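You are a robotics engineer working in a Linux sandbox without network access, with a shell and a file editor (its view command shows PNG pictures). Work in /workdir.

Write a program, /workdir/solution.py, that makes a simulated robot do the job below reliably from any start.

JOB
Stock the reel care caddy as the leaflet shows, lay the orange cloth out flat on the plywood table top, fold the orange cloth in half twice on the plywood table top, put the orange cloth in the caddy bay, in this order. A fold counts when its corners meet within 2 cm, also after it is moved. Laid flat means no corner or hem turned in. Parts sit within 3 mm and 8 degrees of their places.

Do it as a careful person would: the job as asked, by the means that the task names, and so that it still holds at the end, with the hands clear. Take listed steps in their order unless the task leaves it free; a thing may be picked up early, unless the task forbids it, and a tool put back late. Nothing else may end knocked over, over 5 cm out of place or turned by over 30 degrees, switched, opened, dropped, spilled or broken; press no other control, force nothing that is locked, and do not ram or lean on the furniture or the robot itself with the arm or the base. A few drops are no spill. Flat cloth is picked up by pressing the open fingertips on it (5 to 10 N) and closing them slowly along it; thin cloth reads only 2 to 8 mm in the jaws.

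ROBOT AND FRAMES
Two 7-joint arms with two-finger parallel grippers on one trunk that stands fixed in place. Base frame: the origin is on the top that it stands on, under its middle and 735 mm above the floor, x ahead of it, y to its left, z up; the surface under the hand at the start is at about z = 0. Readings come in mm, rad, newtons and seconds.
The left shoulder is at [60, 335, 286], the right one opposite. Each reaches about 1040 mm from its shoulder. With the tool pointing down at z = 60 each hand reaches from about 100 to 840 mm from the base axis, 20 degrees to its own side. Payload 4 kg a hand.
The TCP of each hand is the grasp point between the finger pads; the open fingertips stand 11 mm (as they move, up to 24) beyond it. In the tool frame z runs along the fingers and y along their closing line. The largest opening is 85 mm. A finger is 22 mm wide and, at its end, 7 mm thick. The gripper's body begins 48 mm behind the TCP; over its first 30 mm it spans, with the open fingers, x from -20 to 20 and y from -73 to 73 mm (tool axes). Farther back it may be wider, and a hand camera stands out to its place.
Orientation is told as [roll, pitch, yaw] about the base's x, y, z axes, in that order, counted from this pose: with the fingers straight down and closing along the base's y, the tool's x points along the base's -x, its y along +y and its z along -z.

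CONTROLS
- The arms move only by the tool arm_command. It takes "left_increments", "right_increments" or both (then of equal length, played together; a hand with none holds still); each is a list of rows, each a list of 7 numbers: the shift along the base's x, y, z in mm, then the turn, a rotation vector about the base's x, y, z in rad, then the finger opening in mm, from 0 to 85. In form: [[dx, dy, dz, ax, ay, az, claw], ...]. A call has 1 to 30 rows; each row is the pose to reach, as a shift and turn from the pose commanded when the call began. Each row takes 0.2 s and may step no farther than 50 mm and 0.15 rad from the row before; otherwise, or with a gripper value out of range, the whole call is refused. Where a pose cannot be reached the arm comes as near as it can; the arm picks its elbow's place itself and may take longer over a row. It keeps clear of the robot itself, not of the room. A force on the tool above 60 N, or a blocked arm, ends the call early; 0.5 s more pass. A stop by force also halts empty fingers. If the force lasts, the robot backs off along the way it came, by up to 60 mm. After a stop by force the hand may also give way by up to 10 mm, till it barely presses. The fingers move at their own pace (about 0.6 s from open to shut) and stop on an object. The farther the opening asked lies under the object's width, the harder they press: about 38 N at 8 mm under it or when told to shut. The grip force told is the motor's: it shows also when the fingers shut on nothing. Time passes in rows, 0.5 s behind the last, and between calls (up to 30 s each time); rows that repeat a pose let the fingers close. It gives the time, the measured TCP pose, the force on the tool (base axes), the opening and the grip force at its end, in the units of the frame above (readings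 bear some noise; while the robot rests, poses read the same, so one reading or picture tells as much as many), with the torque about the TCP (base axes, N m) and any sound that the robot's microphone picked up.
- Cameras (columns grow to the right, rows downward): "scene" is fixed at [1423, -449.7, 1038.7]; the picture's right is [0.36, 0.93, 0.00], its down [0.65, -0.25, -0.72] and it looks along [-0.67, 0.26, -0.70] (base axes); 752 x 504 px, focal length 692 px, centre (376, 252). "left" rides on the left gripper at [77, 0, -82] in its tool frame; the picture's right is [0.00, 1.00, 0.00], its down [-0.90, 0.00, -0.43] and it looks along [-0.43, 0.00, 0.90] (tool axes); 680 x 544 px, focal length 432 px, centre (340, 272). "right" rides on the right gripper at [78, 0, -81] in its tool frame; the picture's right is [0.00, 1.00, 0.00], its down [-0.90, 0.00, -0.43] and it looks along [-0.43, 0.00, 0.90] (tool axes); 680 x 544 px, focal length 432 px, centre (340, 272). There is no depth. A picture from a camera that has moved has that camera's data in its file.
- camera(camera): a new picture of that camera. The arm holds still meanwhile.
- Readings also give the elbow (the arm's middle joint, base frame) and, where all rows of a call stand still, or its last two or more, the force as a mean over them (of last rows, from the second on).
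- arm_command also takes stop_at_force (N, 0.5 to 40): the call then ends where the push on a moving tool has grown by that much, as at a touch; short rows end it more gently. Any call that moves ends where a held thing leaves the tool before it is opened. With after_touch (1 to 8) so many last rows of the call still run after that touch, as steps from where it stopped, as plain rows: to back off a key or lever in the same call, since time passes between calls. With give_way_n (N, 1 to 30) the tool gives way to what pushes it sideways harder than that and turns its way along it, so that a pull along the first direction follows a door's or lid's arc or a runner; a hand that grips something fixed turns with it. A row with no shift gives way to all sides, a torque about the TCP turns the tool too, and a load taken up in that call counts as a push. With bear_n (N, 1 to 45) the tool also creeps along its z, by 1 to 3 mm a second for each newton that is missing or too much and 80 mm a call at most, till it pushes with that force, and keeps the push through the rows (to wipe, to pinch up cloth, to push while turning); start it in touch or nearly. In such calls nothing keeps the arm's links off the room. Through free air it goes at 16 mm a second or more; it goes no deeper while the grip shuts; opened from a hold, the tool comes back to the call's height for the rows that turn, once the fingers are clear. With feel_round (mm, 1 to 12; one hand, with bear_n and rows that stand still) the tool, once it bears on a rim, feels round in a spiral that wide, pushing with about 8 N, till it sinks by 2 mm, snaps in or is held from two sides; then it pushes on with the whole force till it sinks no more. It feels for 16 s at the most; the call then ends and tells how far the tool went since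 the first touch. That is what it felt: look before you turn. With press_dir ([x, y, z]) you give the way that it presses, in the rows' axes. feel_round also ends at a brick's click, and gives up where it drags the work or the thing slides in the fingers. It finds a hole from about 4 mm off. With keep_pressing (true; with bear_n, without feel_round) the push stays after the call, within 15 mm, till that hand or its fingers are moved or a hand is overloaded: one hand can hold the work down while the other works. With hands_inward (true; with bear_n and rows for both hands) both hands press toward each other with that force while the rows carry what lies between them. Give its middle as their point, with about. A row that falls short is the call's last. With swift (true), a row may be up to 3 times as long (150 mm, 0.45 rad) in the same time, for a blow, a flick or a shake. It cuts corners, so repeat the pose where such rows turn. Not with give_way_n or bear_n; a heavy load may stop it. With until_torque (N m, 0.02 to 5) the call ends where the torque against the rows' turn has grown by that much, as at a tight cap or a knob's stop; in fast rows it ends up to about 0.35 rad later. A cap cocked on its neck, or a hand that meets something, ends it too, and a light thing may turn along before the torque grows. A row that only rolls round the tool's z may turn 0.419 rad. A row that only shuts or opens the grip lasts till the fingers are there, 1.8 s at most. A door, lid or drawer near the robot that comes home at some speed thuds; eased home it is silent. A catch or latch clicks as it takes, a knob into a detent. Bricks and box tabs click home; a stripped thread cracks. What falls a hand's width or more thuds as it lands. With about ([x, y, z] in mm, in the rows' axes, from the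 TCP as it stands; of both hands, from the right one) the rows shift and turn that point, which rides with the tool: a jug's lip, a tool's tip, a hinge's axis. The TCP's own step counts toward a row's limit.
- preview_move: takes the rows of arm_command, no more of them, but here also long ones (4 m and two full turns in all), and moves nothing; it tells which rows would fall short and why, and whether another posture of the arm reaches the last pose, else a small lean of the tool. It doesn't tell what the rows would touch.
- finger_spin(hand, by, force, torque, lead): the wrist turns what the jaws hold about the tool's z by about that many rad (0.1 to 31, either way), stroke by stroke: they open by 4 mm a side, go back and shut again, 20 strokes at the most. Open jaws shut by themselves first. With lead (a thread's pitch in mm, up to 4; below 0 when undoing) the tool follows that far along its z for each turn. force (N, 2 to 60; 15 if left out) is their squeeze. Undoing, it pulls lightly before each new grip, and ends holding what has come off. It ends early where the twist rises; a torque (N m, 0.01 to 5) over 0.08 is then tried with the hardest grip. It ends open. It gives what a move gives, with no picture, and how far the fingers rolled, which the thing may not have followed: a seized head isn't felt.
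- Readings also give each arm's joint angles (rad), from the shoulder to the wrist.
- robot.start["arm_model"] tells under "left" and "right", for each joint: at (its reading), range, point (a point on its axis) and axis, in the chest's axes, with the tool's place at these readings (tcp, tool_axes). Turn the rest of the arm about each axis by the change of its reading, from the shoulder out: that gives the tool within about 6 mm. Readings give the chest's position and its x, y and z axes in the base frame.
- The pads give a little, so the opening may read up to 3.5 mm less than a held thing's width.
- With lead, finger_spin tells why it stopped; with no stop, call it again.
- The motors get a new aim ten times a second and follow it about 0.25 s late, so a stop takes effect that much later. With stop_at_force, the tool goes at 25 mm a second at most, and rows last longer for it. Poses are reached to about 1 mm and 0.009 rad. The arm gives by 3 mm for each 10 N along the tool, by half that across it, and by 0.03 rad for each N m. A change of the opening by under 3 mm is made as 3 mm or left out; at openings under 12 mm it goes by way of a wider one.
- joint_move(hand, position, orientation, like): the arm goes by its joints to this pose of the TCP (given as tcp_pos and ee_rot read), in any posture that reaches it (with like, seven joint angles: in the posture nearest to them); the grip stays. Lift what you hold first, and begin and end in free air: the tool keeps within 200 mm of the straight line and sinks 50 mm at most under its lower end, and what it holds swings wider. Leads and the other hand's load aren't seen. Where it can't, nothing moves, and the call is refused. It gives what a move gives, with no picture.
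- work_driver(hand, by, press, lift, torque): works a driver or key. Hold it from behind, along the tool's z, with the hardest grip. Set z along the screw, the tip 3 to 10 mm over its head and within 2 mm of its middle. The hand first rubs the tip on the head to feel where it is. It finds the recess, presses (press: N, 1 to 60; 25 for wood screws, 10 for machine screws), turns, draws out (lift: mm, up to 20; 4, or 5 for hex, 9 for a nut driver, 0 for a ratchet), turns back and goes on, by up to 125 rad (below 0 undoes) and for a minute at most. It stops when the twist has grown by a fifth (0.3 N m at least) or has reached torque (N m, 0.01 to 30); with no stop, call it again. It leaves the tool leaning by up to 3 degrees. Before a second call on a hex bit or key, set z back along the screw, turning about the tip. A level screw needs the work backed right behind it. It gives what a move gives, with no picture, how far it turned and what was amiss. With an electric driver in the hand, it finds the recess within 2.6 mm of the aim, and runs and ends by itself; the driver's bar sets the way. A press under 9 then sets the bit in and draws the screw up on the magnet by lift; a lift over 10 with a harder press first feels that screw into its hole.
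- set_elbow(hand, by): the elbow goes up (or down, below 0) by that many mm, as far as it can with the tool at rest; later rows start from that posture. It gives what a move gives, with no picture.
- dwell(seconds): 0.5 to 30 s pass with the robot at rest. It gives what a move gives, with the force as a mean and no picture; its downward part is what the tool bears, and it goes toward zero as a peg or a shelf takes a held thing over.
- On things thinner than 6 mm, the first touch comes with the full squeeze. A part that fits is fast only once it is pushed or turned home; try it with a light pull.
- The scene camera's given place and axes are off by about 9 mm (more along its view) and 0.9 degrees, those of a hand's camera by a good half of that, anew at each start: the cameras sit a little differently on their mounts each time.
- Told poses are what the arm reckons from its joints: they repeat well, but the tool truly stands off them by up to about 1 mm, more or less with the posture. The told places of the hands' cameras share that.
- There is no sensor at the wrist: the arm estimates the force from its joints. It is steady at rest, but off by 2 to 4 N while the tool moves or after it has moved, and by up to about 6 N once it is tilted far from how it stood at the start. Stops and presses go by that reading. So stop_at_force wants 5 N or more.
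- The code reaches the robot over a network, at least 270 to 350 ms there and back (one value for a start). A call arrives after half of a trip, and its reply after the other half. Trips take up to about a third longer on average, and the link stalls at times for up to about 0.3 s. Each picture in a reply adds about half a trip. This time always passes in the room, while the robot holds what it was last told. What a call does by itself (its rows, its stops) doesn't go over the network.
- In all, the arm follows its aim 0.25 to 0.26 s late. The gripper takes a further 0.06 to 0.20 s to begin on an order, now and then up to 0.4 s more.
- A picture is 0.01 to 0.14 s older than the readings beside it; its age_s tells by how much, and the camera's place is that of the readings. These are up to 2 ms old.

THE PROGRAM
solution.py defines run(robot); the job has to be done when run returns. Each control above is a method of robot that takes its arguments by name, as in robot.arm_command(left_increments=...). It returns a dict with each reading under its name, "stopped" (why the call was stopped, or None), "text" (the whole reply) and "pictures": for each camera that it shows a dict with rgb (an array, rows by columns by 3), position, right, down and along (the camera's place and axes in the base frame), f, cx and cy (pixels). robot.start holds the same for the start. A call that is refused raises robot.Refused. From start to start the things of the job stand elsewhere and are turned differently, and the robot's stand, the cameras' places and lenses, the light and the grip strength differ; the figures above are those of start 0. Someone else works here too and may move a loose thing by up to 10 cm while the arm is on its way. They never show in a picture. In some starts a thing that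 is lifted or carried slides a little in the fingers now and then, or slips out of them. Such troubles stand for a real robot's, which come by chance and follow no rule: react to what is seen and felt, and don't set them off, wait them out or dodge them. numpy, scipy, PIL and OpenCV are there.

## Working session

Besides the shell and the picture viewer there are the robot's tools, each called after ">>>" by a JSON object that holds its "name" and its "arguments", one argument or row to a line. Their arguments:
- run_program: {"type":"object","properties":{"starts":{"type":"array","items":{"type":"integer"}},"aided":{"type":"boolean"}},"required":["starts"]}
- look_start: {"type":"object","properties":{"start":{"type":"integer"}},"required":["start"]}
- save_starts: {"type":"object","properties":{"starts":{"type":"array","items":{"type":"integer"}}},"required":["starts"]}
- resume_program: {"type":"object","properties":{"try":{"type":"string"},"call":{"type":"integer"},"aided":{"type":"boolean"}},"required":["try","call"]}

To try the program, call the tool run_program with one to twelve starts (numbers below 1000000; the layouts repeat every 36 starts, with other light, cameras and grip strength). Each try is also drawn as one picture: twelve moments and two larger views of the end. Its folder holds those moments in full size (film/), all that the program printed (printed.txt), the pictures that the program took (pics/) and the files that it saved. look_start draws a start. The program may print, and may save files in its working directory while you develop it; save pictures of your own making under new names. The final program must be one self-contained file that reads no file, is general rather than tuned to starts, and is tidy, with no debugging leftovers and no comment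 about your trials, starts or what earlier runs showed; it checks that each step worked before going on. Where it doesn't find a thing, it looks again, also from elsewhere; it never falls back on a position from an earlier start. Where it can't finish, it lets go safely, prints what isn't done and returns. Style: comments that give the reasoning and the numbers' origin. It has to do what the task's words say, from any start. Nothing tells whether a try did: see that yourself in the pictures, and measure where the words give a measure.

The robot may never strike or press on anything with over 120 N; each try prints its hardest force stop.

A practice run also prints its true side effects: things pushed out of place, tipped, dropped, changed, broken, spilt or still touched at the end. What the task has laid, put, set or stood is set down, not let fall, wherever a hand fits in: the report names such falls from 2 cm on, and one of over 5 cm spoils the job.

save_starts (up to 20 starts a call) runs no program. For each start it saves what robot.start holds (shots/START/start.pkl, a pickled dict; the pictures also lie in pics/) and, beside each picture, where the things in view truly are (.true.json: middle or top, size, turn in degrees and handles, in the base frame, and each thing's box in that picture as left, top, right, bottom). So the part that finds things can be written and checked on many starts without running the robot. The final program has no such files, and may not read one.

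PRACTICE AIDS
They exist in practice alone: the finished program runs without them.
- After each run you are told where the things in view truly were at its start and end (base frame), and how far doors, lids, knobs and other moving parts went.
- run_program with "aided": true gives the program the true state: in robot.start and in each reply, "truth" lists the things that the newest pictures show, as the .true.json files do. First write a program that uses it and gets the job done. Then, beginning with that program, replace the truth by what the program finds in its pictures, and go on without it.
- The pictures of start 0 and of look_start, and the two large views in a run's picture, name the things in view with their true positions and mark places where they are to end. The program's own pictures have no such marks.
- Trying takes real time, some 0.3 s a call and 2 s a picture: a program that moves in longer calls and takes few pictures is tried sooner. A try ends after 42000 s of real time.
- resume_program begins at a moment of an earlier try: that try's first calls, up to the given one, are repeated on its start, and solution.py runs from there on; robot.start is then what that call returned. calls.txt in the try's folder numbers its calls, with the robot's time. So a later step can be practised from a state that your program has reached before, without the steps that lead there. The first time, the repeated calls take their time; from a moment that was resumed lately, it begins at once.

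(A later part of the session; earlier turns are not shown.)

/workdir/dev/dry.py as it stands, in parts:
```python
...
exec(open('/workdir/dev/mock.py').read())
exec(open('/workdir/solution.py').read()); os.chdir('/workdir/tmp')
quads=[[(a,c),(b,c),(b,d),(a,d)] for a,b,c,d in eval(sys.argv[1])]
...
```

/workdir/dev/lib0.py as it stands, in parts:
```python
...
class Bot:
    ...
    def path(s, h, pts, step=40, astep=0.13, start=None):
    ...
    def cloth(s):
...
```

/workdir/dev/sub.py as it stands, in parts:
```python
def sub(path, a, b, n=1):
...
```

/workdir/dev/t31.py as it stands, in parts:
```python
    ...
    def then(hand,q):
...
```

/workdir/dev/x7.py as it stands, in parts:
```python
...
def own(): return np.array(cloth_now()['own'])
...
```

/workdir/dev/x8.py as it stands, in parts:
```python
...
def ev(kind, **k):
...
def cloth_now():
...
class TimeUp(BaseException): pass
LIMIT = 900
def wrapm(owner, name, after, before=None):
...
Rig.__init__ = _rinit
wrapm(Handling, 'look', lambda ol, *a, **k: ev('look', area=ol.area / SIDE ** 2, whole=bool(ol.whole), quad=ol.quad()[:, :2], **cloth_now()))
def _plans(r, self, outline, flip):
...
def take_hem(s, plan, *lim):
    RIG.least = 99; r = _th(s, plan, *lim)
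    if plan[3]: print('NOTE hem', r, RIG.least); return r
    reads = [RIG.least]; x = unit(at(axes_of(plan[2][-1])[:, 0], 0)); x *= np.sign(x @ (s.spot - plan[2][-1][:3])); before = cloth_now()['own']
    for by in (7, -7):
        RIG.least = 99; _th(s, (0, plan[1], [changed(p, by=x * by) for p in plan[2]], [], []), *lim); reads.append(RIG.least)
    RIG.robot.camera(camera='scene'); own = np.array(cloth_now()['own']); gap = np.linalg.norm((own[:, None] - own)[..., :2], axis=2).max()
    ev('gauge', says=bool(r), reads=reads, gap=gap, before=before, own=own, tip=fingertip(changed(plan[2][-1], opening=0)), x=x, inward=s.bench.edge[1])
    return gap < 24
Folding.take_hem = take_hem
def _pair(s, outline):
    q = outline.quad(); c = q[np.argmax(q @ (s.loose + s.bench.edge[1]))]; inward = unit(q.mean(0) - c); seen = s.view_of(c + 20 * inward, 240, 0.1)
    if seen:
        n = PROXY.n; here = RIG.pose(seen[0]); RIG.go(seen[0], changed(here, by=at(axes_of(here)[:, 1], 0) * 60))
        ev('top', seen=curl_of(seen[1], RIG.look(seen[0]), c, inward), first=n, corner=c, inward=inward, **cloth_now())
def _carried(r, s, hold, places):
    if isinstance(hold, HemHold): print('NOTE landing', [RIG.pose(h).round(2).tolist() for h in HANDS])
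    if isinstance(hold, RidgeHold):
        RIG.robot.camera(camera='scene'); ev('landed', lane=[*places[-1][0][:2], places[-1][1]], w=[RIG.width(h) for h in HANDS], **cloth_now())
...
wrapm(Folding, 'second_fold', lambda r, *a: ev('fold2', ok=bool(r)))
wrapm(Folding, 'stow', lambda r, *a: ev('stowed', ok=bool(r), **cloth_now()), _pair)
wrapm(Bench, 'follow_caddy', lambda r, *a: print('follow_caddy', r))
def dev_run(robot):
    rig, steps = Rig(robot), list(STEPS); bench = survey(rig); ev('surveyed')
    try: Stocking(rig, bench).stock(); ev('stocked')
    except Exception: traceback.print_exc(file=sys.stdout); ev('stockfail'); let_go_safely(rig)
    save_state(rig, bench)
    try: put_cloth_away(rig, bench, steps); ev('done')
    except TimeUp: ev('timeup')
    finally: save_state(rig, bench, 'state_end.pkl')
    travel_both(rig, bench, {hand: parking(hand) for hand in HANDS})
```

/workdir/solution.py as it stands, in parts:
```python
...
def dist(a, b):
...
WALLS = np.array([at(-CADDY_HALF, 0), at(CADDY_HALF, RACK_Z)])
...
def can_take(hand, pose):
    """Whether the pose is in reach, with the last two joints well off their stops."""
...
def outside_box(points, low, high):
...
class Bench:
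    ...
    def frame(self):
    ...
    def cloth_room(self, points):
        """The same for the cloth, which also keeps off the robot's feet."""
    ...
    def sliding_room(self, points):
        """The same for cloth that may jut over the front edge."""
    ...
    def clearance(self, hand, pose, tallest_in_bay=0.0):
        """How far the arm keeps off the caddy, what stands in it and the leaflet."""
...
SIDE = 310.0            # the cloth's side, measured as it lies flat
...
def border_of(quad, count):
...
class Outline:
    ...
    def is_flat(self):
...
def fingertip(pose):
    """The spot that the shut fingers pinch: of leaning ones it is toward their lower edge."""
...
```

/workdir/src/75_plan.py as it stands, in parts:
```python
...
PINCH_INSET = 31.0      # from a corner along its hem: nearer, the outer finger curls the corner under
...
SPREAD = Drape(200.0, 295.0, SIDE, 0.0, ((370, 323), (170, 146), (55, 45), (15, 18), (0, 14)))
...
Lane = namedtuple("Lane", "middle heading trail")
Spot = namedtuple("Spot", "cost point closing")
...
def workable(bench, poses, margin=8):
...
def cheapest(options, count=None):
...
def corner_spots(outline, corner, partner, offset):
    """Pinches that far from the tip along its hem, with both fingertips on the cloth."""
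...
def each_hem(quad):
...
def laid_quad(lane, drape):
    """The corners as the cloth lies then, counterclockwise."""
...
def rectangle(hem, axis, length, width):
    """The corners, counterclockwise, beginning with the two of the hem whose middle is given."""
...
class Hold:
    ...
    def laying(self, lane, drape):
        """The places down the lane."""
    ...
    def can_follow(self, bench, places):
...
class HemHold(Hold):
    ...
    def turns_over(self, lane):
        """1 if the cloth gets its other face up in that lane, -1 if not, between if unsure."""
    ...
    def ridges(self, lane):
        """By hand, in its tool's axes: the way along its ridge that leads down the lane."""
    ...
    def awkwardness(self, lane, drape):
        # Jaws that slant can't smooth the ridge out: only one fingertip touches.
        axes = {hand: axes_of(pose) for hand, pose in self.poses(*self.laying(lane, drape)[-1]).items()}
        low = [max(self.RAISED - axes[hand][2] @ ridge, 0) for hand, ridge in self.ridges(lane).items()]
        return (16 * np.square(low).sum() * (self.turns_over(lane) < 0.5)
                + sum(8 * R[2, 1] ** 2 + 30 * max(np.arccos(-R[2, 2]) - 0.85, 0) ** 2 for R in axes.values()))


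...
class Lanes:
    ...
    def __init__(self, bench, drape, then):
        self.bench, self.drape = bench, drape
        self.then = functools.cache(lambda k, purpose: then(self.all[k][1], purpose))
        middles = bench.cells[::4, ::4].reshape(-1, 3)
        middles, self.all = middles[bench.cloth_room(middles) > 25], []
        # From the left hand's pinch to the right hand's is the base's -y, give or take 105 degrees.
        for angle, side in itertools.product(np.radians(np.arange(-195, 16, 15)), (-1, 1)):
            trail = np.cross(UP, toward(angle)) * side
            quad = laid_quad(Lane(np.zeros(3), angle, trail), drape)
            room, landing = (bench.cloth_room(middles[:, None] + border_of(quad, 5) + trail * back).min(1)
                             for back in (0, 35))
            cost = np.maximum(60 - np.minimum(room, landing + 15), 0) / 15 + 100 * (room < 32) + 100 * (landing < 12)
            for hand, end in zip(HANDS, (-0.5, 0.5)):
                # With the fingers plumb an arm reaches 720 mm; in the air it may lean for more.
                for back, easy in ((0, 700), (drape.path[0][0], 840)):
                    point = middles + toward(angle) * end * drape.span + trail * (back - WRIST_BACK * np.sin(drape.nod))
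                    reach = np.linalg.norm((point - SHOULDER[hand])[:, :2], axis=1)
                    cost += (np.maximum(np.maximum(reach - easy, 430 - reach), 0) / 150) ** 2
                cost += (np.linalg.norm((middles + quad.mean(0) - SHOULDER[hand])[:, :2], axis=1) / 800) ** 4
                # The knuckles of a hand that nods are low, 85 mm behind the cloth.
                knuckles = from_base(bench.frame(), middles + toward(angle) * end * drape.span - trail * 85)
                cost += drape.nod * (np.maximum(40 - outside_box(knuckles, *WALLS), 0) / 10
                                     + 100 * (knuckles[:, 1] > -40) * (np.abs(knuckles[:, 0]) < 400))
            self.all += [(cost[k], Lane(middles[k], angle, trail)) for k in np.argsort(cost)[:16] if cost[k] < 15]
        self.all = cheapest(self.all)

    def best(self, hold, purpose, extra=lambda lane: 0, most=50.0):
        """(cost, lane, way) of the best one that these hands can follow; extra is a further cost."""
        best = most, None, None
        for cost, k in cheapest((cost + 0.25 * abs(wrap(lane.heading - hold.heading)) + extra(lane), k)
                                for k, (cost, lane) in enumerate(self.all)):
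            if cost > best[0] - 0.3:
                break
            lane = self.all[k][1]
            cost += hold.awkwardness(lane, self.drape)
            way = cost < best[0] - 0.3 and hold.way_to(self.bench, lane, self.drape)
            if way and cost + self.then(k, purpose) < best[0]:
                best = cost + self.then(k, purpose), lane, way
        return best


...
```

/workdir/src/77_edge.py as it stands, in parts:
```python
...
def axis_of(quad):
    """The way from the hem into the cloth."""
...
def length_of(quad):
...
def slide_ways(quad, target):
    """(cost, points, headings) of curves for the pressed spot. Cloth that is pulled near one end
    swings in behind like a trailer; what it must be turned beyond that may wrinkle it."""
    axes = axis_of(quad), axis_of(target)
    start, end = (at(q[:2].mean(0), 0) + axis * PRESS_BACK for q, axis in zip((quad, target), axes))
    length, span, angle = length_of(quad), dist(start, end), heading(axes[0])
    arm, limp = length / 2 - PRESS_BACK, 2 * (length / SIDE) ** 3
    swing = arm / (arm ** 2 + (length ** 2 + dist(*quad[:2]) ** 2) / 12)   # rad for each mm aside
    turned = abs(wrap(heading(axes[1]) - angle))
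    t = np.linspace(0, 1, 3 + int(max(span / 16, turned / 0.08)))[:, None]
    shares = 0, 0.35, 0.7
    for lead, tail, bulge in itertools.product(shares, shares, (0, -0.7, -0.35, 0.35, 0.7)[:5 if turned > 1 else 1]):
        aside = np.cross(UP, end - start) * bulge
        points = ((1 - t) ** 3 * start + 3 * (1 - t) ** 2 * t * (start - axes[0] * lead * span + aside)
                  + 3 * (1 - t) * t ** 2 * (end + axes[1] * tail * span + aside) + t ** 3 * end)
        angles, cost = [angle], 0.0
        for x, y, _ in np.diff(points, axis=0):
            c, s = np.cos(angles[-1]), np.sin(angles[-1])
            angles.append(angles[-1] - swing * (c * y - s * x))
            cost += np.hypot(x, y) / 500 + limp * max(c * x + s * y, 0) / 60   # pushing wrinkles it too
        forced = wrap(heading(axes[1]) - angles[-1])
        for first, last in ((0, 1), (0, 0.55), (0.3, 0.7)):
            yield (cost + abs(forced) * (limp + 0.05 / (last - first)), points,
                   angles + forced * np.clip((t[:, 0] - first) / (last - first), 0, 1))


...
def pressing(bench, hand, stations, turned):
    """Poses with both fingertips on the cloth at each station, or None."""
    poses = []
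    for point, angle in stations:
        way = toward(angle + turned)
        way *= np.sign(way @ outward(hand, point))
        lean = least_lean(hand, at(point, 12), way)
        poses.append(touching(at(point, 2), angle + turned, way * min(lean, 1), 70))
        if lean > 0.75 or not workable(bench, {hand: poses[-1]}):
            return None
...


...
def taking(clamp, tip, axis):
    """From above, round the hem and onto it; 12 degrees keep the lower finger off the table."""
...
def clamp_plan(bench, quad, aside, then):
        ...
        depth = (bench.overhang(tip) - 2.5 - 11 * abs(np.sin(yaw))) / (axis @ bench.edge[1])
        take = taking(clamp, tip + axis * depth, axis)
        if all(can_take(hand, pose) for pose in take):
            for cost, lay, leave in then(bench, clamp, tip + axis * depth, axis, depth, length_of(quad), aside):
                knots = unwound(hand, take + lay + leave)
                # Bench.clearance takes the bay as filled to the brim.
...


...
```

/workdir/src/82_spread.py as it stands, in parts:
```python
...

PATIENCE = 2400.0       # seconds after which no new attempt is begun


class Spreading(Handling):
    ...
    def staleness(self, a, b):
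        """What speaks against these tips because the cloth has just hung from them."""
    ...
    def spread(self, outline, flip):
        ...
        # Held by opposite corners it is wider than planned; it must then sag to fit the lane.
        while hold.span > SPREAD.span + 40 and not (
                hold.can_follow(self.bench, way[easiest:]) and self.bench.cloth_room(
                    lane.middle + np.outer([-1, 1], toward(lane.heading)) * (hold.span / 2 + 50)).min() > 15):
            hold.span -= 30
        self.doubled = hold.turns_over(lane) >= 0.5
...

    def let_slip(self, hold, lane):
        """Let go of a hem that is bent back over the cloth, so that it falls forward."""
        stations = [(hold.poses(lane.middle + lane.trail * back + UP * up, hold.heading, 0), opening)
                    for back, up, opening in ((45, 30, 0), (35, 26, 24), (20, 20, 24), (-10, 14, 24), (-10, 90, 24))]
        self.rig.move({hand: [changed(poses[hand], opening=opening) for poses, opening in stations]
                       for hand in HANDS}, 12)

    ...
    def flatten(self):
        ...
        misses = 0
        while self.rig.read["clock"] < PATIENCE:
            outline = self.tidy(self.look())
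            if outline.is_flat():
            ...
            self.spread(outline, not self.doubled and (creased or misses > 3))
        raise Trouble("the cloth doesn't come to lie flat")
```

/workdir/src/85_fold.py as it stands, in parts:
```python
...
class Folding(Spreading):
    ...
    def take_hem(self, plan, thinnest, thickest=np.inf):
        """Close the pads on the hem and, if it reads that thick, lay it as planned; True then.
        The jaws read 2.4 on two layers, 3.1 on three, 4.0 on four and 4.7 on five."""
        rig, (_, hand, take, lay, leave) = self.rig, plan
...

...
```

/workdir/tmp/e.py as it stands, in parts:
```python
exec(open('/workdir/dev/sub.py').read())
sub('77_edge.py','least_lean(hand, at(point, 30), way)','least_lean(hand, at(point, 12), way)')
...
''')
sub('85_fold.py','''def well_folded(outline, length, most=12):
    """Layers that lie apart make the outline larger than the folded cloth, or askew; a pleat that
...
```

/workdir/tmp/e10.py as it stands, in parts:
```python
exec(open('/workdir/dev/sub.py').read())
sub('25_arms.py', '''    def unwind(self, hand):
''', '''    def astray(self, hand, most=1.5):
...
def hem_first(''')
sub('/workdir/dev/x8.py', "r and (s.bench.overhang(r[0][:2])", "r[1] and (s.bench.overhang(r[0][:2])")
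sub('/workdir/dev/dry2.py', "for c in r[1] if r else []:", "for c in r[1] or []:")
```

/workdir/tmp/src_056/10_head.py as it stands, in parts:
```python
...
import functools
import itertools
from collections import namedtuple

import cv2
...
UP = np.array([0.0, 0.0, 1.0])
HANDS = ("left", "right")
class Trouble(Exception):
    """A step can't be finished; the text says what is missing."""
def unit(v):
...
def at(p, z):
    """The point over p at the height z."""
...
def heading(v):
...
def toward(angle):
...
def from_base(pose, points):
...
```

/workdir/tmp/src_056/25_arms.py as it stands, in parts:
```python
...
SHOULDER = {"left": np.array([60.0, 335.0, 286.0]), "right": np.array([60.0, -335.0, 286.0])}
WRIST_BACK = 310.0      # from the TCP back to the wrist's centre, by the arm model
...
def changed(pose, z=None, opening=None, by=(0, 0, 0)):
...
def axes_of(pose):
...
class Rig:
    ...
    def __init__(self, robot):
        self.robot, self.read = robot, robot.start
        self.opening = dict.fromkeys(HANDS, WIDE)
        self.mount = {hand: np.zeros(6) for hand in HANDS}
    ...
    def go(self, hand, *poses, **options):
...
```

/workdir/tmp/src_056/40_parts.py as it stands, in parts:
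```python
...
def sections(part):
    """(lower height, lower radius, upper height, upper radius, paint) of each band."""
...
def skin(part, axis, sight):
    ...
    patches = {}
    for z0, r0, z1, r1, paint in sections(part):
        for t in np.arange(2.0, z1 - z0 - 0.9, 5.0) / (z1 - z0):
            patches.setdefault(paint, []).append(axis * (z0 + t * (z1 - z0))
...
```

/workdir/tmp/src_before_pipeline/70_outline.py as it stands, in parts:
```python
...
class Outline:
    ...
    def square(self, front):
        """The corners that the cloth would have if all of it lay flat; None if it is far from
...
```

```bash
cd /workdir; cp -r src tmp/src_059; awk 'length>104 {print FILENAME":"FNR": "length}' src/*.py | wc -l; awk 'length>108 {print FILENAME":"FNR":"length": "$0}' src/*.py
cat > dev/unused.py <<'E'
import ast,re,glob,collections
src=''.join(open(f).read() for f in sorted(glob.glob('/workdir/src/*.py')))
t=ast.parse(src); cnt=collections.Counter(re.findall(r'[A-Za-z_]\w*',re.sub(r'#.*','',src)))
for n in ast.walk(t):
    if isinstance(n,(ast.FunctionDef,ast.ClassDef)) and cnt[n.name]<2: print('def',n.name)
    if isinstance(n,(ast.Import,ast.ImportFrom)):
        for a in n.names:
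            if cnt[a.asname or a.name]<2: print('import',a.name)
    if isinstance(n,ast.FunctionDef):
        st={x.id for x in ast.walk(n) if isinstance(x,ast.Name) and isinstance(x.ctx,ast.Store)}|{a.arg for a in n.args.args}
        ld={x.id for x in ast.walk(n) if isinstance(x,ast.Name) and isinstance(x.ctx,ast.Load)}
        u=st-ld-{'_','self'}
        if u: print('local',n.name,u)
    if isinstance(n,ast.Attribute) and isinstance(n.ctx,ast.Store) and cnt[n.attr]<2: print('attr',n.attr)
for n in t.body:
    if isinstance(n,ast.Assign):
        for x in ast.walk(n):
            if isinstance(x,ast.Name) and isinstance(x.ctx,ast.Store) and cnt[x.id]<2: print('const',x.id)
E
python3 dev/unused.py
```

```text
46
src/75_plan.py:44:109:     return {hand: jaws[hand] * (jaws[hand] @ unit(at(middle - pose[:3], 0))) for hand, pose in poses.items()}
src/75_plan.py:137:110:     return rectangle(lane.middle + lane.trail * (drape.behind - drape.length), lane.trail, drape.length, SIDE)
src/75_plan.py:263:110:                 + sum(8 * R[2, 1] ** 2 + 30 * max(np.arccos(-R[2, 2]) - 0.85, 0) ** 2 for R in axes.values()))
src/75_plan.py:292:117:             cost = np.maximum(60 - np.minimum(room, landing + 15), 0) / 15 + 100 * (room < 32) + 100 * (landing < 12)
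src/75_plan.py:296:120:                     point = middles + toward(angle) * end * drape.span + trail * (back - WRIST_BACK * np.sin(drape.nod))
src/75_plan.py:299:109:                 cost += (np.linalg.norm((middles + quad.mean(0) - SHOULDER[hand])[:, :2], axis=1) / 800) ** 4
src/75_plan.py:304:114:             self.all += [(cost[k], Lane(middles[k], angle, trail)) for k in np.argsort(cost)[:16] if cost[k] < 15]
src/75_plan.py:356:112:         for along in (axis_of(hem) for k, hem in enumerate(each_hem(shape)) if np.min(risks[k % 2::2]) <= most):
src/77_edge.py:42:117:     for lead, tail, bulge in itertools.product(shares, shares, (0, -0.7, -0.35, 0.35, 0.7)[:5 if turned > 1 else 1]):
src/77_edge.py:103:112:         R = cv2.Rodrigues(np.cross(UP, axis) * np.radians(degrees))[0] @ np.column_stack([x, np.cross(z, x), z])
src/77_edge.py:130:110:     for (steep, pitch), way in itertools.product(((90, 55), (90, 68), (70, 55), (55, 55), (45, 50)), (-1, 1)):
src/77_edge.py:156:121:     for yaw, hand, side in itertools.product(np.radians([0, -7, 7, -14, 14, -21, 21, -28, 28, -35, 35]), HANDS, (-1, 1)):
src/77_edge.py:164:112:             for cost, lay, leave in then(bench, clamp, tip + axis * depth, axis, depth, length_of(quad), aside):
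src/77_edge.py:181:110:     costs = np.array([0 if bench.sliding_room(border_of(quad, 10)).min() > -10 else np.inf for quad in quads])
src/80_handling.py:55:111:                 rig.go(hand, max((changed(here, by=at(axes_of(here)[:, 1], 0) * aside) for aside in (-60, 60)),
src/80_handling.py:148:113:             if all(workable(self.bench, {hand: changed(pose, by=UP * up)}) for pose in poses for up in (-4, 35)):
src/80_handling.py:166:110:             way = [changed(pose, by=UP * (here[2] - poses[first][2])) for pose in poses[first + 1:first + 13]]
src/82_spread.py:61:118:             pairs += [(self.chance.normal(0, 0.07) + self.staleness(a, b) * (not flip) - merit, a, b)] * (apart > 0.4)
src/82_spread.py:65:115:             ends = [corner_spots(outline, a, b.point, PINCH_INSET), corner_spots(outline, b, a.point, PINCH_INSET)]
src/82_spread.py:102:110:                     lane.middle + np.outer([-1, 1], toward(lane.heading)) * (hold.span / 2 + 50)).min() > 15):
src/82_spread.py:114:117:                     for back, up, opening in ((45, 30, 0), (35, 26, 24), (20, 20, 24), (-10, 14, 24), (-10, 90, 24))]
src/82_spread.py:162:117:         ends = [[Spot(0, at(corner, 0) + way * 48, closing) for closing in heading(along) + np.arange(4) * np.pi / 4]
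local contours {'paint'}
local folding_over {'bench'}
local gauging {'bench', 'tip', 'axis', 'depth', 'length', 'aside'}
local lead {'lane'}
local awkwardness {'lane', 'drape'}
```

```bash
cd /workdir; cat dev/sub.py; cat dev/dry2.py | head -120
```

```text
def sub(path, a, b, n=1):
    path='/workdir/src/'+path if '/' not in path else path
    s=open(path).read(); assert s.count(a)>=1,(path,a); assert n==0 or s.count(a)==n,(a,s.count(a)); open(path,'w').write(s.replace(a,b))
"""dry2.py start...: the cloth pipeline against a mock robot and a kinematic cloth"""
exec(open('/workdir/dev/mock.py').read())
exec(open('/workdir/dev/maps.py').read().split('\n',1)[1])
exec(open('/workdir/src/90_run.py').read())
_rep=Mock.rep
def rep(s):
    r=_rep(s)
    for h in HANDS: r[h+'_elbow']=[0,0,900]; r[h+'_joint angles']=[0]*7; r[h+'_gripper_width']=max(s.w[h],4.0)
    return r
Mock.rep=rep
G={}
def draw(q,c): poly(G['b'],G['im'],q,c,1)
def timed(owner,name):
    f=owner[name] if isinstance(owner,dict) else getattr(owner,name)
    def g(*a,**k):
        t=time.process_time(); c=G['m'].clock; r=f(*a,**k); print('  %s cpu %.1f sim %.0f'%(name,time.process_time()-t,G['m'].clock-c), '-> None' if r is None and name[0]!='_' else ''); return r
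    owner.__setitem__(name,g) if isinstance(owner,dict) else setattr(owner,name,g)
def view_of_(self,spot,height,short=0.2):
    hand=nearer_hand(spot)
    for height in range(height,601,40):
        pose=overlook(hand,spot,height,short)
        if pose is not None and self.bench.clearance(hand,pose)>15 and self.alone(hand,pose): return None
    print('!! no view of',spot)
Handling.view_of=view_of_
def look(self,height=560):
    ol=polygon(np.array([at(p,2) for p in G['q']])); self.spot=ol.centre; self.view_of(self.spot,height); return ol
Handling.look=look
_ti=Outline.turned_in
def ti(self):
    r=_ti(self)
    if r==[] and G['spreads']<int(os.environ.get('N',1)): return [(self.quad()[0],unit(self.centre-self.quad()[0]),24)]
    return r
Outline.turned_in=ti
rng=np.random.default_rng(int(os.environ.get('SEED',0)))
def jitter(q,mm,rad): c=q.mean(0); return (q-c)@turn(rng.normal(0,rad)).T+c+at(rng.normal(0,mm,2),0)
_lay=Spreading.lay
def lay(self,hold,way,lane):
    _lay(self,hold,way,lane); G['spreads']+=1; q=laid_quad(lane,SPREAD)
    if self.doubled: q[:2]+=lane.trail*45
    G['q']=jitter(q,6,0.04); draw(G['q'],(0,140,255)); print('  laid',lane,self.doubled, 'lead %.2f awk %.1f'%(hold.lead(lane),hold.awkwardness(lane,SPREAD)))
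Spreading.lay=lay
_fp=fold_plan
def fold_plan(*a):
    G['plan']=r=_fp(*a); return r
_pinch=Handling.pinch
def pinch(self,poses,kind=Hold):
    r=_pinch(self,poses,kind); print('  pinch',*[p[:2].round() for p in poses.values()])
    if kind is RidgeHold: lane=G['plan'][1]; G['q']=jitter(laid_quad(lane,FOLD),3,0.02); draw(G['q'],(0,160,0)); print('  fold lane',lane,'end',G['plan'][3])
    return r
Handling.pinch=pinch
_slide=Handling.slide
def slide(self,jobs):
    r=_slide(self,jobs)
    if r: G['q']=jitter(r[0],2.5,0.03); draw(G['q'],(255,0,255)); print('  slid to',r[0].mean(0),'turn %.2f'%r[1])
    return r
Handling.slide=slide
_sp=slide_plan
def slide_plan(b,jobs):
    r=_sp(b,jobs)
    if r: cv2.polylines(G['im'],[np.array([px(b,p[:3]) for p in r[1]])],False,(255,0,255),1); print('  slide',r[0],len(r[1]),'lean %.2f'%max(np.hypot(*p[4:6]) for p in r[1]))
    return r
def curls(self,quad):
    for c in quad: self.view_of(c+20*unit(quad.mean(0)-c),240,0.1); print('  curl view z %.0f'%camera_height(self.rig.pose(nearer_hand(c))),end='')
    pat=os.environ.get('BAD','').split(','); pat=pat[min(self.refusals,len(pat)-1)]
    names=[('n' if (c-quad.mean(0))[0]<0 else 'f')+('l' if (c-quad.mean(0))[1]>0 else 'r') for c in quad]
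    r=np.array([13.0*(n in pat.split('+')) for n in names]); print('  curls',names,r); return r
Handling.curls=curls
_bf=Folding.take_hem
def bf(self,plan,*th):
    r=_bf(self,plan,*th); q=G['q']
    if r and plan[3]:
        G['q']=rectangle(q[:2].mean(0)+axis_of(q)*SIDE/2,axis_of(q),SIDE/2,SIDE/2) if th[0]<2 else to_base(self.bench.frame(),rectangle(at(BAY_MIDDLE-[77,0],0),toward(0),155,155)); draw(G['q'],(255,0,0))
    return r
Folding.take_hem=bf
_te=Folding.to_the_edge
def te(self,*a):
    r=_te(self,*a)
    for c in r[1] or []: print('  clamp %.1f'%c[0],c[1],'take',c[2][-1],'u %.0f'%from_base(self.bench.frame(),r[0][:2].mean(0))[0],'loose',self.loose); cv2.polylines(G['im'],[np.array([px(self.bench,p[:3]) for p in c[2]+c[3]+c[4]])],False,(0,0,0),1)
    return r
Folding.to_the_edge=te
_mv=Rig.move
def mv(self,ways,*a,**k):
    for h,w in ways.items():
        for q in w:
            if not can_take(h,q) and os.environ.get('V'): print('!! cannot take',h,q,sys._getframe(1).f_code.co_name,sys._getframe(2).f_code.co_name)
    return _mv(self,ways,*a,**k)
Rig.move=mv
for o,n in ((Folding,'__init__'),(Spreading,'spread_plans'),(Spreading,'drag'),(Spreading,'tidy'),(Folding,'first_fold'),(Folding,'second_fold'),(Folding,'stow'),(globals(),'fold_places'),(globals(),'fold_plan'),(globals(),'edge_places')): timed(o,n)
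Rig.raise_elbow=lambda *a:None
PATIENCE=900; ims=[]
for s in sys.argv[1:]:
    d='runs/009_start'+s; mount,b=state_of(d); b.edge=None; print('==',s,b.frame())
    b.edge=to_base(b.frame(),(200,-400,0)),toward(b.frame()[2]+np.pi/2)
    G.update(spreads=0,b=b,im=canvas(b),m=Mock()); rig=Rig(G['m'])
    t=[x for x in pic_of(sorted(glob.glob(d+'/c*.pkl'))[-1])['truth'] if x['name']=='orange cloth']
    c=to_base(b.frame(),(370,-60,0)); G['q']=jitter(rectangle(c-toward(0)*110,toward(0),220,270),30,1.0); draw(G['q'],(80,80,80))
    steps=list(STEPS)
    try: put_cloth_away(rig,b,steps)
    except Trouble as e: print('TROUBLE',e)
    print('steps left',steps,'clock %.0f'%G['m'].clock,'calls',G['m'].n); ims.append(G['im'])
show(ims)
```

```bash
cd /workdir; cat > tmp/e1.py <<'E'
exec(open('/workdir/dev/sub.py').read())
P='75_plan.py'
sub(P,'''    return {hand: jaws[hand] * (jaws[hand] @ unit(at(middle - pose[:3], 0))) for hand, pose in poses.items()}
''','''    return {hand: jaws[hand] * (jaws[hand] @ unit(at(middle - pose[:3], 0)))
            for hand, pose in poses.items()}
''')
sub(P,'''    return rectangle(lane.middle + lane.trail * (drape.behind - drape.length), lane.trail, drape.length, SIDE)
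''','''    hem = lane.middle + lane.trail * (drape.behind - drape.length)
    return rectangle(hem, lane.trail, drape.length, SIDE)
''')
sub(P,'''        # Jaws that slant can't smooth the ridge out: only one fingertip touches.
        axes = {hand: axes_of(pose) for hand, pose in self.poses(*self.laying(lane, drape)[-1]).items()}
        low = [max(self.RAISED - axes[hand][2] @ ridge, 0) for hand, ridge in self.ridges(lane).items()]
        return (16 * np.square(low).sum() * (self.turns_over(lane) < 0.5)
                + sum(8 * R[2, 1] ** 2 + 30 * max(np.arccos(-R[2, 2]) - 0.85, 0) ** 2 for R in axes.values()))
''','''        poses = self.poses(*self.laying(lane, drape)[-1])
        ups = {hand: axes_of(pose)[2] for hand, pose in poses.items()}
        low = [max(self.RAISED - ups[hand] @ ridge, 0) for hand, ridge in self.ridges(lane).items()]
        # Jaws that slant can't smooth the ridge out: only one fingertip touches.
        slant = sum(8 * y ** 2 + 30 * max(np.arccos(-z) - 0.85, 0) ** 2 for _, y, z in ups.values())
        return 16 * np.square(low).sum() * (self.turns_over(lane) < 0.5) + slant
''')
s=open('/workdir/src/'+P).read()
a=s.index("            trail = np.cross(UP, toward(angle)) * side\n"); b=s.index("    def best(self, hold, purpose")
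s=s[:a]+'''            trail = np.cross(UP, toward(angle)) * side
            cost = self.costs(middles, angle, trail)
            self.all += [(cost[k], Lane(middles[k], angle, trail))
                         for k in np.argsort(cost)[:16] if cost[k] < 15]
        self.all = cheapest(self.all)

    def costs(self, middles, angle, trail):
        """What speaks against the lanes with these middles: little room, or a long or short reach."""
        bench, drape = self.bench, self.drape
        quad = laid_quad(Lane(np.zeros(3), angle, trail), drape)
        room, landing = (bench.cloth_room(middles[:, None] + border_of(quad, 5) + trail * back).min(1)
                         for back in (0, 35))
        cost = np.maximum(60 - np.minimum(room, landing + 15), 0) / 15
        cost += 100 * (room < 32) + 100 * (landing < 12)
        for hand, end in zip(HANDS, (-0.5, 0.5)):
            tips = middles + toward(angle) * end * drape.span
            # With the fingers plumb an arm reaches 720 mm; in the air it may lean for more.
            for back, easy in ((0, 700), (drape.path[0][0], 840)):
                wrists = tips + trail * (back - WRIST_BACK * np.sin(drape.nod))
                reach = np.hypot(*(wrists - SHOULDER[hand]).T[:2])
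                cost += (np.maximum(np.maximum(reach - easy, 430 - reach), 0) / 150) ** 2
            cost += (np.hypot(*(middles + quad.mean(0) - SHOULDER[hand]).T[:2]) / 800) ** 4
            # The knuckles of a hand that nods are low, 85 mm behind the cloth.
            knuckles = from_base(bench.frame(), tips - trail * 85)
            cost += drape.nod * (np.maximum(40 - outside_box(knuckles, *WALLS), 0) / 10
                                 + 100 * (knuckles[:, 1] > -40) * (np.abs(knuckles[:, 0]) < 400))
        return cost

'''+s[b:]
open('/workdir/src/'+P,'w').write(s)
sub(P,'''        for along in (axis_of(hem) for k, hem in enumerate(each_hem(shape)) if np.min(risks[k % 2::2]) <= most):
''','''        for along in (axis_of(each_hem(shape)[k]) for k in range(4) if np.min(risks[k % 2::2]) <= most):
''')
P='77_edge.py'
sub(P,'''    shares = 0, 0.35, 0.7
    for lead, tail, bulge in itertools.product(shares, shares, (0, -0.7, -0.35, 0.35, 0.7)[:5 if turned > 1 else 1]):
''','''    shares, bulges = (0, 0.35, 0.7), (0, -0.7, -0.35, 0.35, 0.7) if turned > 1 else (0,)
    for lead, tail, bulge in itertools.product(shares, shares, bulges):
''')
sub(P,'''    poses = []
    for along, up, degrees in path:
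        R = cv2.Rodrigues(np.cross(UP, axis) * np.radians(degrees))[0] @ np.column_stack([x, np.cross(z, x), z])
''','''    level, poses = np.column_stack([x, np.cross(z, x), z]), []
    for along, up, degrees in path:
        R = cv2.Rodrigues(np.cross(UP, axis) * np.radians(degrees))[0] @ level
''')
sub(P,'''    for (steep, pitch), way in itertools.product(((90, 55), (90, 68), (70, 55), (55, 55), (45, 50)), (-1, 1)):
''','''    slants = (90, 55), (90, 68), (70, 55), (55, 55), (45, 50)   # degrees, in the air and at the end
    for (steep, pitch), way in itertools.product(slants, (-1, 1)):
''')
sub(P,'''    for yaw, hand, side in itertools.product(np.radians([0, -7, 7, -14, 14, -21, 21, -28, 28, -35, 35]), HANDS, (-1, 1)):
''','''    yaws = np.radians(sorted(range(-35, 36, 7), key=abs))
    for yaw, hand, side in itertools.product(yaws, HANDS, (-1, 1)):
''')
sub(P,'''        take = taking(clamp, tip + axis * depth, axis)
        if all(can_take(hand, pose) for pose in take):
            for cost, lay, leave in then(bench, clamp, tip + axis * depth, axis, depth, length_of(quad), aside):
''','''        tip = tip + axis * depth
        take = taking(clamp, tip, axis)
        if all(can_take(hand, pose) for pose in take):
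            for cost, lay, leave in then(bench, clamp, tip, axis, depth, length_of(quad), aside):
''')
sub(P,'''    costs = np.array([0 if bench.sliding_room(border_of(quad, 10)).min() > -10 else np.inf for quad in quads])
''','''    costs = np.where([bench.sliding_room(border_of(quad, 10)).min() > -10 for quad in quads], 0, np.inf)
''')
P='80_handling.py'
sub(P,'''                rig.go(hand, max((changed(here, by=at(axes_of(here)[:, 1], 0) * aside) for aside in (-60, 60)),
                                 key=lambda pose: self.bench.clearance(hand, pose)))
''','''                beside = [changed(here, by=at(axes_of(here)[:, 1], 0) * aside) for aside in (-60, 60)]
                rig.go(hand, max(beside, key=lambda pose: self.bench.clearance(hand, pose)))
''')
sub(P,'''            if all(workable(self.bench, {hand: changed(pose, by=UP * up)}) for pose in poses for up in (-4, 35)):
''','''            if all(workable(self.bench, {hand: changed(pose, by=UP * up)})
                   for pose in poses for up in (-4, 35)):
''')
sub(P,'''            way = [changed(pose, by=UP * (here[2] - poses[first][2])) for pose in poses[first + 1:first + 13]]
''','''            way = [changed(pose, by=UP * (here[2] - poses[first][2])) for pose in poses[first + 1:][:12]]
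''')
P='82_spread.py'
sub(P,'''            pairs += [(self.chance.normal(0, 0.07) + self.staleness(a, b) * (not flip) - merit, a, b)] * (apart > 0.4)
''','''            if apart > 0.4:
                pairs.append((self.chance.normal(0, 0.07) + self.staleness(a, b) * (not flip) - merit, a, b))
''')
sub(P,'''            ends = [corner_spots(outline, a, b.point, PINCH_INSET), corner_spots(outline, b, a.point, PINCH_INSET)]
''','''            ends = [corner_spots(outline, tip, mate.point, PINCH_INSET) for tip, mate in ((a, b), (b, a))]
''')
sub(P,'''        while hold.span > SPREAD.span + 40 and not (
                hold.can_follow(self.bench, way[easiest:]) and self.bench.cloth_room(
                    lane.middle + np.outer([-1, 1], toward(lane.heading)) * (hold.span / 2 + 50)).min() > 15):
''','''        sides = np.outer([-1, 1], toward(lane.heading))
        while hold.span > SPREAD.span + 40 and not (
                hold.can_follow(self.bench, way[easiest:])
                and self.bench.cloth_room(lane.middle + sides * (hold.span / 2 + 50)).min() > 15):
''')
sub(P,'''        stations = [(hold.poses(lane.middle + lane.trail * back + UP * up, hold.heading, 0), opening)
                    for back, up, opening in ((45, 30, 0), (35, 26, 24), (20, 20, 24), (-10, 14, 24), (-10, 90, 24))]
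''','''        path = (45, 30, 0), (35, 26, 24), (20, 20, 24), (-10, 14, 24), (-10, 90, 24)
        stations = [(hold.poses(lane.middle + lane.trail * back + UP * up, hold.heading, 0), opening)
                    for back, up, opening in path]
''')
sub(P,'''        ends = [[Spot(0, at(corner, 0) + way * 48, closing) for closing in heading(along) + np.arange(4) * np.pi / 4]
''','''        closings = heading(along) + np.radians([0, 45, 90, 135])
        ends = [[Spot(0, at(corner, 0) + way * 48, closing) for closing in closings]
''')
sub(P,'''PATIENCE = 2400.0       # seconds after which no new attempt is begun
''','''# No new attempt is begun after so many seconds on the robot's clock, or on the computer's.
PATIENCE, WALL_PATIENCE = 7200.0, 22000.0
''')
sub(P,'''        while self.rig.read["clock"] < PATIENCE:
''','''        while self.rig.read["clock"] < PATIENCE and time.monotonic() - self.rig.begun < WALL_PATIENCE:
''')
sub(P,'''raise Trouble("the cloth doesn't come to lie flat")''','''raise Trouble("no attempt has passed its checks in time")''')
sub('25_arms.py','''        self.robot, self.read = robot, robot.start
''','''        self.robot, self.read, self.begun = robot, robot.start, time.monotonic()
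''')
sub('10_head.py','import itertools\n','import itertools\nimport time\n')
sub('40_parts.py','''    for z0, r0, z1, r1, paint in sections(part):
        if r0 == part.radius:''','''    for z0, r0, z1, r1, _ in sections(part):
        if r0 == part.radius:''')
sub('85_fold.py',"The jaws read 2.4 on two layers, 3.1 on three, 4.0 on four and 4.7 on five.","The jaws read 2.4 on two layers, 3.1 on three and 4.0 on four.")
E
python3 tmp/e1.py; for f in 10_head 70_outline; do :; done; awk 'length>108 {print FILENAME":"FNR":"length": "$0}' src/*.py; dev/build.sh final; python3 - <<'E'
import re
s=open('/workdir/solution.py').read()
for m in re.finditer(r'\n+(?=# -----)',s): print(len(m.group()),end=' ')
print(repr(s[-80:]))
E
SEED=1 N=1 timeout 500 python3 dev/dry2.py 0 2>&1 | tail -30
```

```text
src/82_spread.py:63:109:                 pairs.append((self.chance.normal(0, 0.07) + self.staleness(a, b) * (not flip) - merit, a, b))
2742 solution.py
3 3 3 3 3 3 3 3 2 3 3 4 2 '.join(steps)} ({trouble})")\n        let_go_safely(rig)\n        unwind_both(rig)\n'
  spread_plans cpu 3.9 sim 0 
  pinch [709. -20.] [ 833. -238.]
  laid Lane(middle=array([650., -50.,   0.]), heading=np.float64(-1.5707963267948966), trail=array([ 1.,  0., -0.])) False lead 0.01 awk 0.0
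  tidy cpu 0.0 sim 0 
  curl view z 240  curl view z 240  curl view z 240  curl view z 240  curls ['nr', 'fr', 'fl', 'nl'] [0. 0. 0. 0.]
  fold_plan cpu 3.8 sim 0 
  pinch [792.  93.] [ 785. -193.]
  fold lane Lane(middle=array([790., -50.,   0.]), heading=np.float64(-1.5707963267948966), trail=array([-1., -0.,  0.])) end [ 0. -1.  0.]
  first_fold cpu 4.1 sim 35 -> None
  tidy cpu 0.0 sim 0 
  spread_plans cpu 1.7 sim 0 
  pinch [790.  74.] [ 793. -173.]
  laid Lane(middle=array([930., -70.,   0.]), heading=np.float64(-1.5707963267948966), trail=array([-1., -0.,  0.])) False lead 0.49 awk 0.0
  tidy cpu 0.0 sim 0 
  curl view z 240  curl view z 240  curl view z 240  curl view z 240  curls ['nr', 'fr', 'fl', 'nl'] [0. 0. 0. 0.]
  fold_plan cpu 2.9 sim 0 
  pinch [792.  76.] [ 784. -210.]
  fold lane Lane(middle=array([790., -50.,   0.]), heading=np.float64(-1.5707963267948966), trail=array([-1., -0.,  0.])) end [ 0. -1.  0.]
  first_fold cpu 3.3 sim 60 
  slide right 16 lean 0.00
  slid to [ 685.1  -262.93    0.  ] turn 0.01
  clamp 0.4 right take [ 645.25 -430.03    6.66   -0.38    0.6     1.24   50.  ] u 223 loose [-1.   -0.01  0.  ]
  second_fold cpu 0.4 sim 43 
  edge_places cpu 1.0 sim 0 
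  slide right 23 lean 0.00
  slid to [ 425.11 -344.46    0.  ] turn 1.65
  clamp 0.0 right take [ 354.18 -428.44    6.99   -0.01    0.02    1.36   50.  ] u -20 loose [-0.91 -1.08  0.  ]
  clamp 0.0 right take [ 411.69 -428.44    6.99   -0.01    0.02    1.36   50.  ] u -20 loose [-0.91 -1.08  0.  ]
  stow cpu 1.7 sim 70 
steps left [] clock 413 calls 140
```

```bash
cd /workdir; cat > dev/build.sh <<'E'
#!/bin/bash
# build.sh [dev experiment file]: without 'final', the dev harness is appended
cd /workdir
python3 -c "
import glob
open('solution.py','w').write('\n\n\n'.join(open(f).read().strip('\n') for f in sorted(glob.glob('src/*.py')))+'\n')"
if [ "$1" != final ]; then cat dev/hook.py $@ >> solution.py; fi
python3 -c "import solution" && rm -rf __pycache__ && wc -l solution.py
E
cat > tmp/e2.py <<'E'
exec(open('/workdir/dev/sub.py').read())
sub('82_spread.py','''                pairs.append((self.chance.normal(0, 0.07) + self.staleness(a, b) * (not flip) - merit, a, b))
''','''                merit += self.chance.normal(0, 0.07) - self.staleness(a, b) * (not flip)
                pairs.append((-merit, a, b))
''')
X='/workdir/dev/x8.py'
s=open(X).read()
a=s.index("    reads = [RIG.least]; x ="); b=s.index("Folding.take_hem = take_hem")
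s=s[:a]+'''    reads = [RIG.least]; x = unit(at(axes_of(plan[2][-1])[:, 0], 0)); x *= np.sign(x @ (s.spot - plan[2][-1][:3])); before = cloth_now()['own']
    RIG.robot.camera(camera='scene'); own = np.array(cloth_now()['own']); gap = np.linalg.norm((own[:, None] - own)[..., :2], axis=2).max()
    ev('gauge', says=bool(r), reads=reads, gap=gap, before=before, own=own, tip=fingertip(changed(plan[2][-1], opening=0)), x=x, inward=s.bench.edge[1])
    return r or gap < 20
'''+s[b:]
a=s.index("def _pair("); b=s.index("def _carried")
s=s[:a]+s[b:]
s=s.replace(", **cloth_now()), _pair)",", **cloth_now()))").replace("LIMIT = 900","LIMIT = 800")
s=s.replace("def dev_run(robot):","""def _lack(ol):
    q = ol.quad(); return round((dist(*q[::2]) - dist(*q[1::2])) / 2, 1)
wrapm(Spreading, 'square_up', lambda r, s, ol: print('NOTE square_up', _lack(ol), '->', _lack(r) if r is not ol else 'not pulled', bool(r.is_flat())))
def dev_run(robot):""")
open(X,'w').write(s)
E
python3 tmp/e2.py; dev/build.sh dev/x8.py; rm -rf tmp/src_060; cp -r src tmp/src_060
```

```text
2894 solution.py
```

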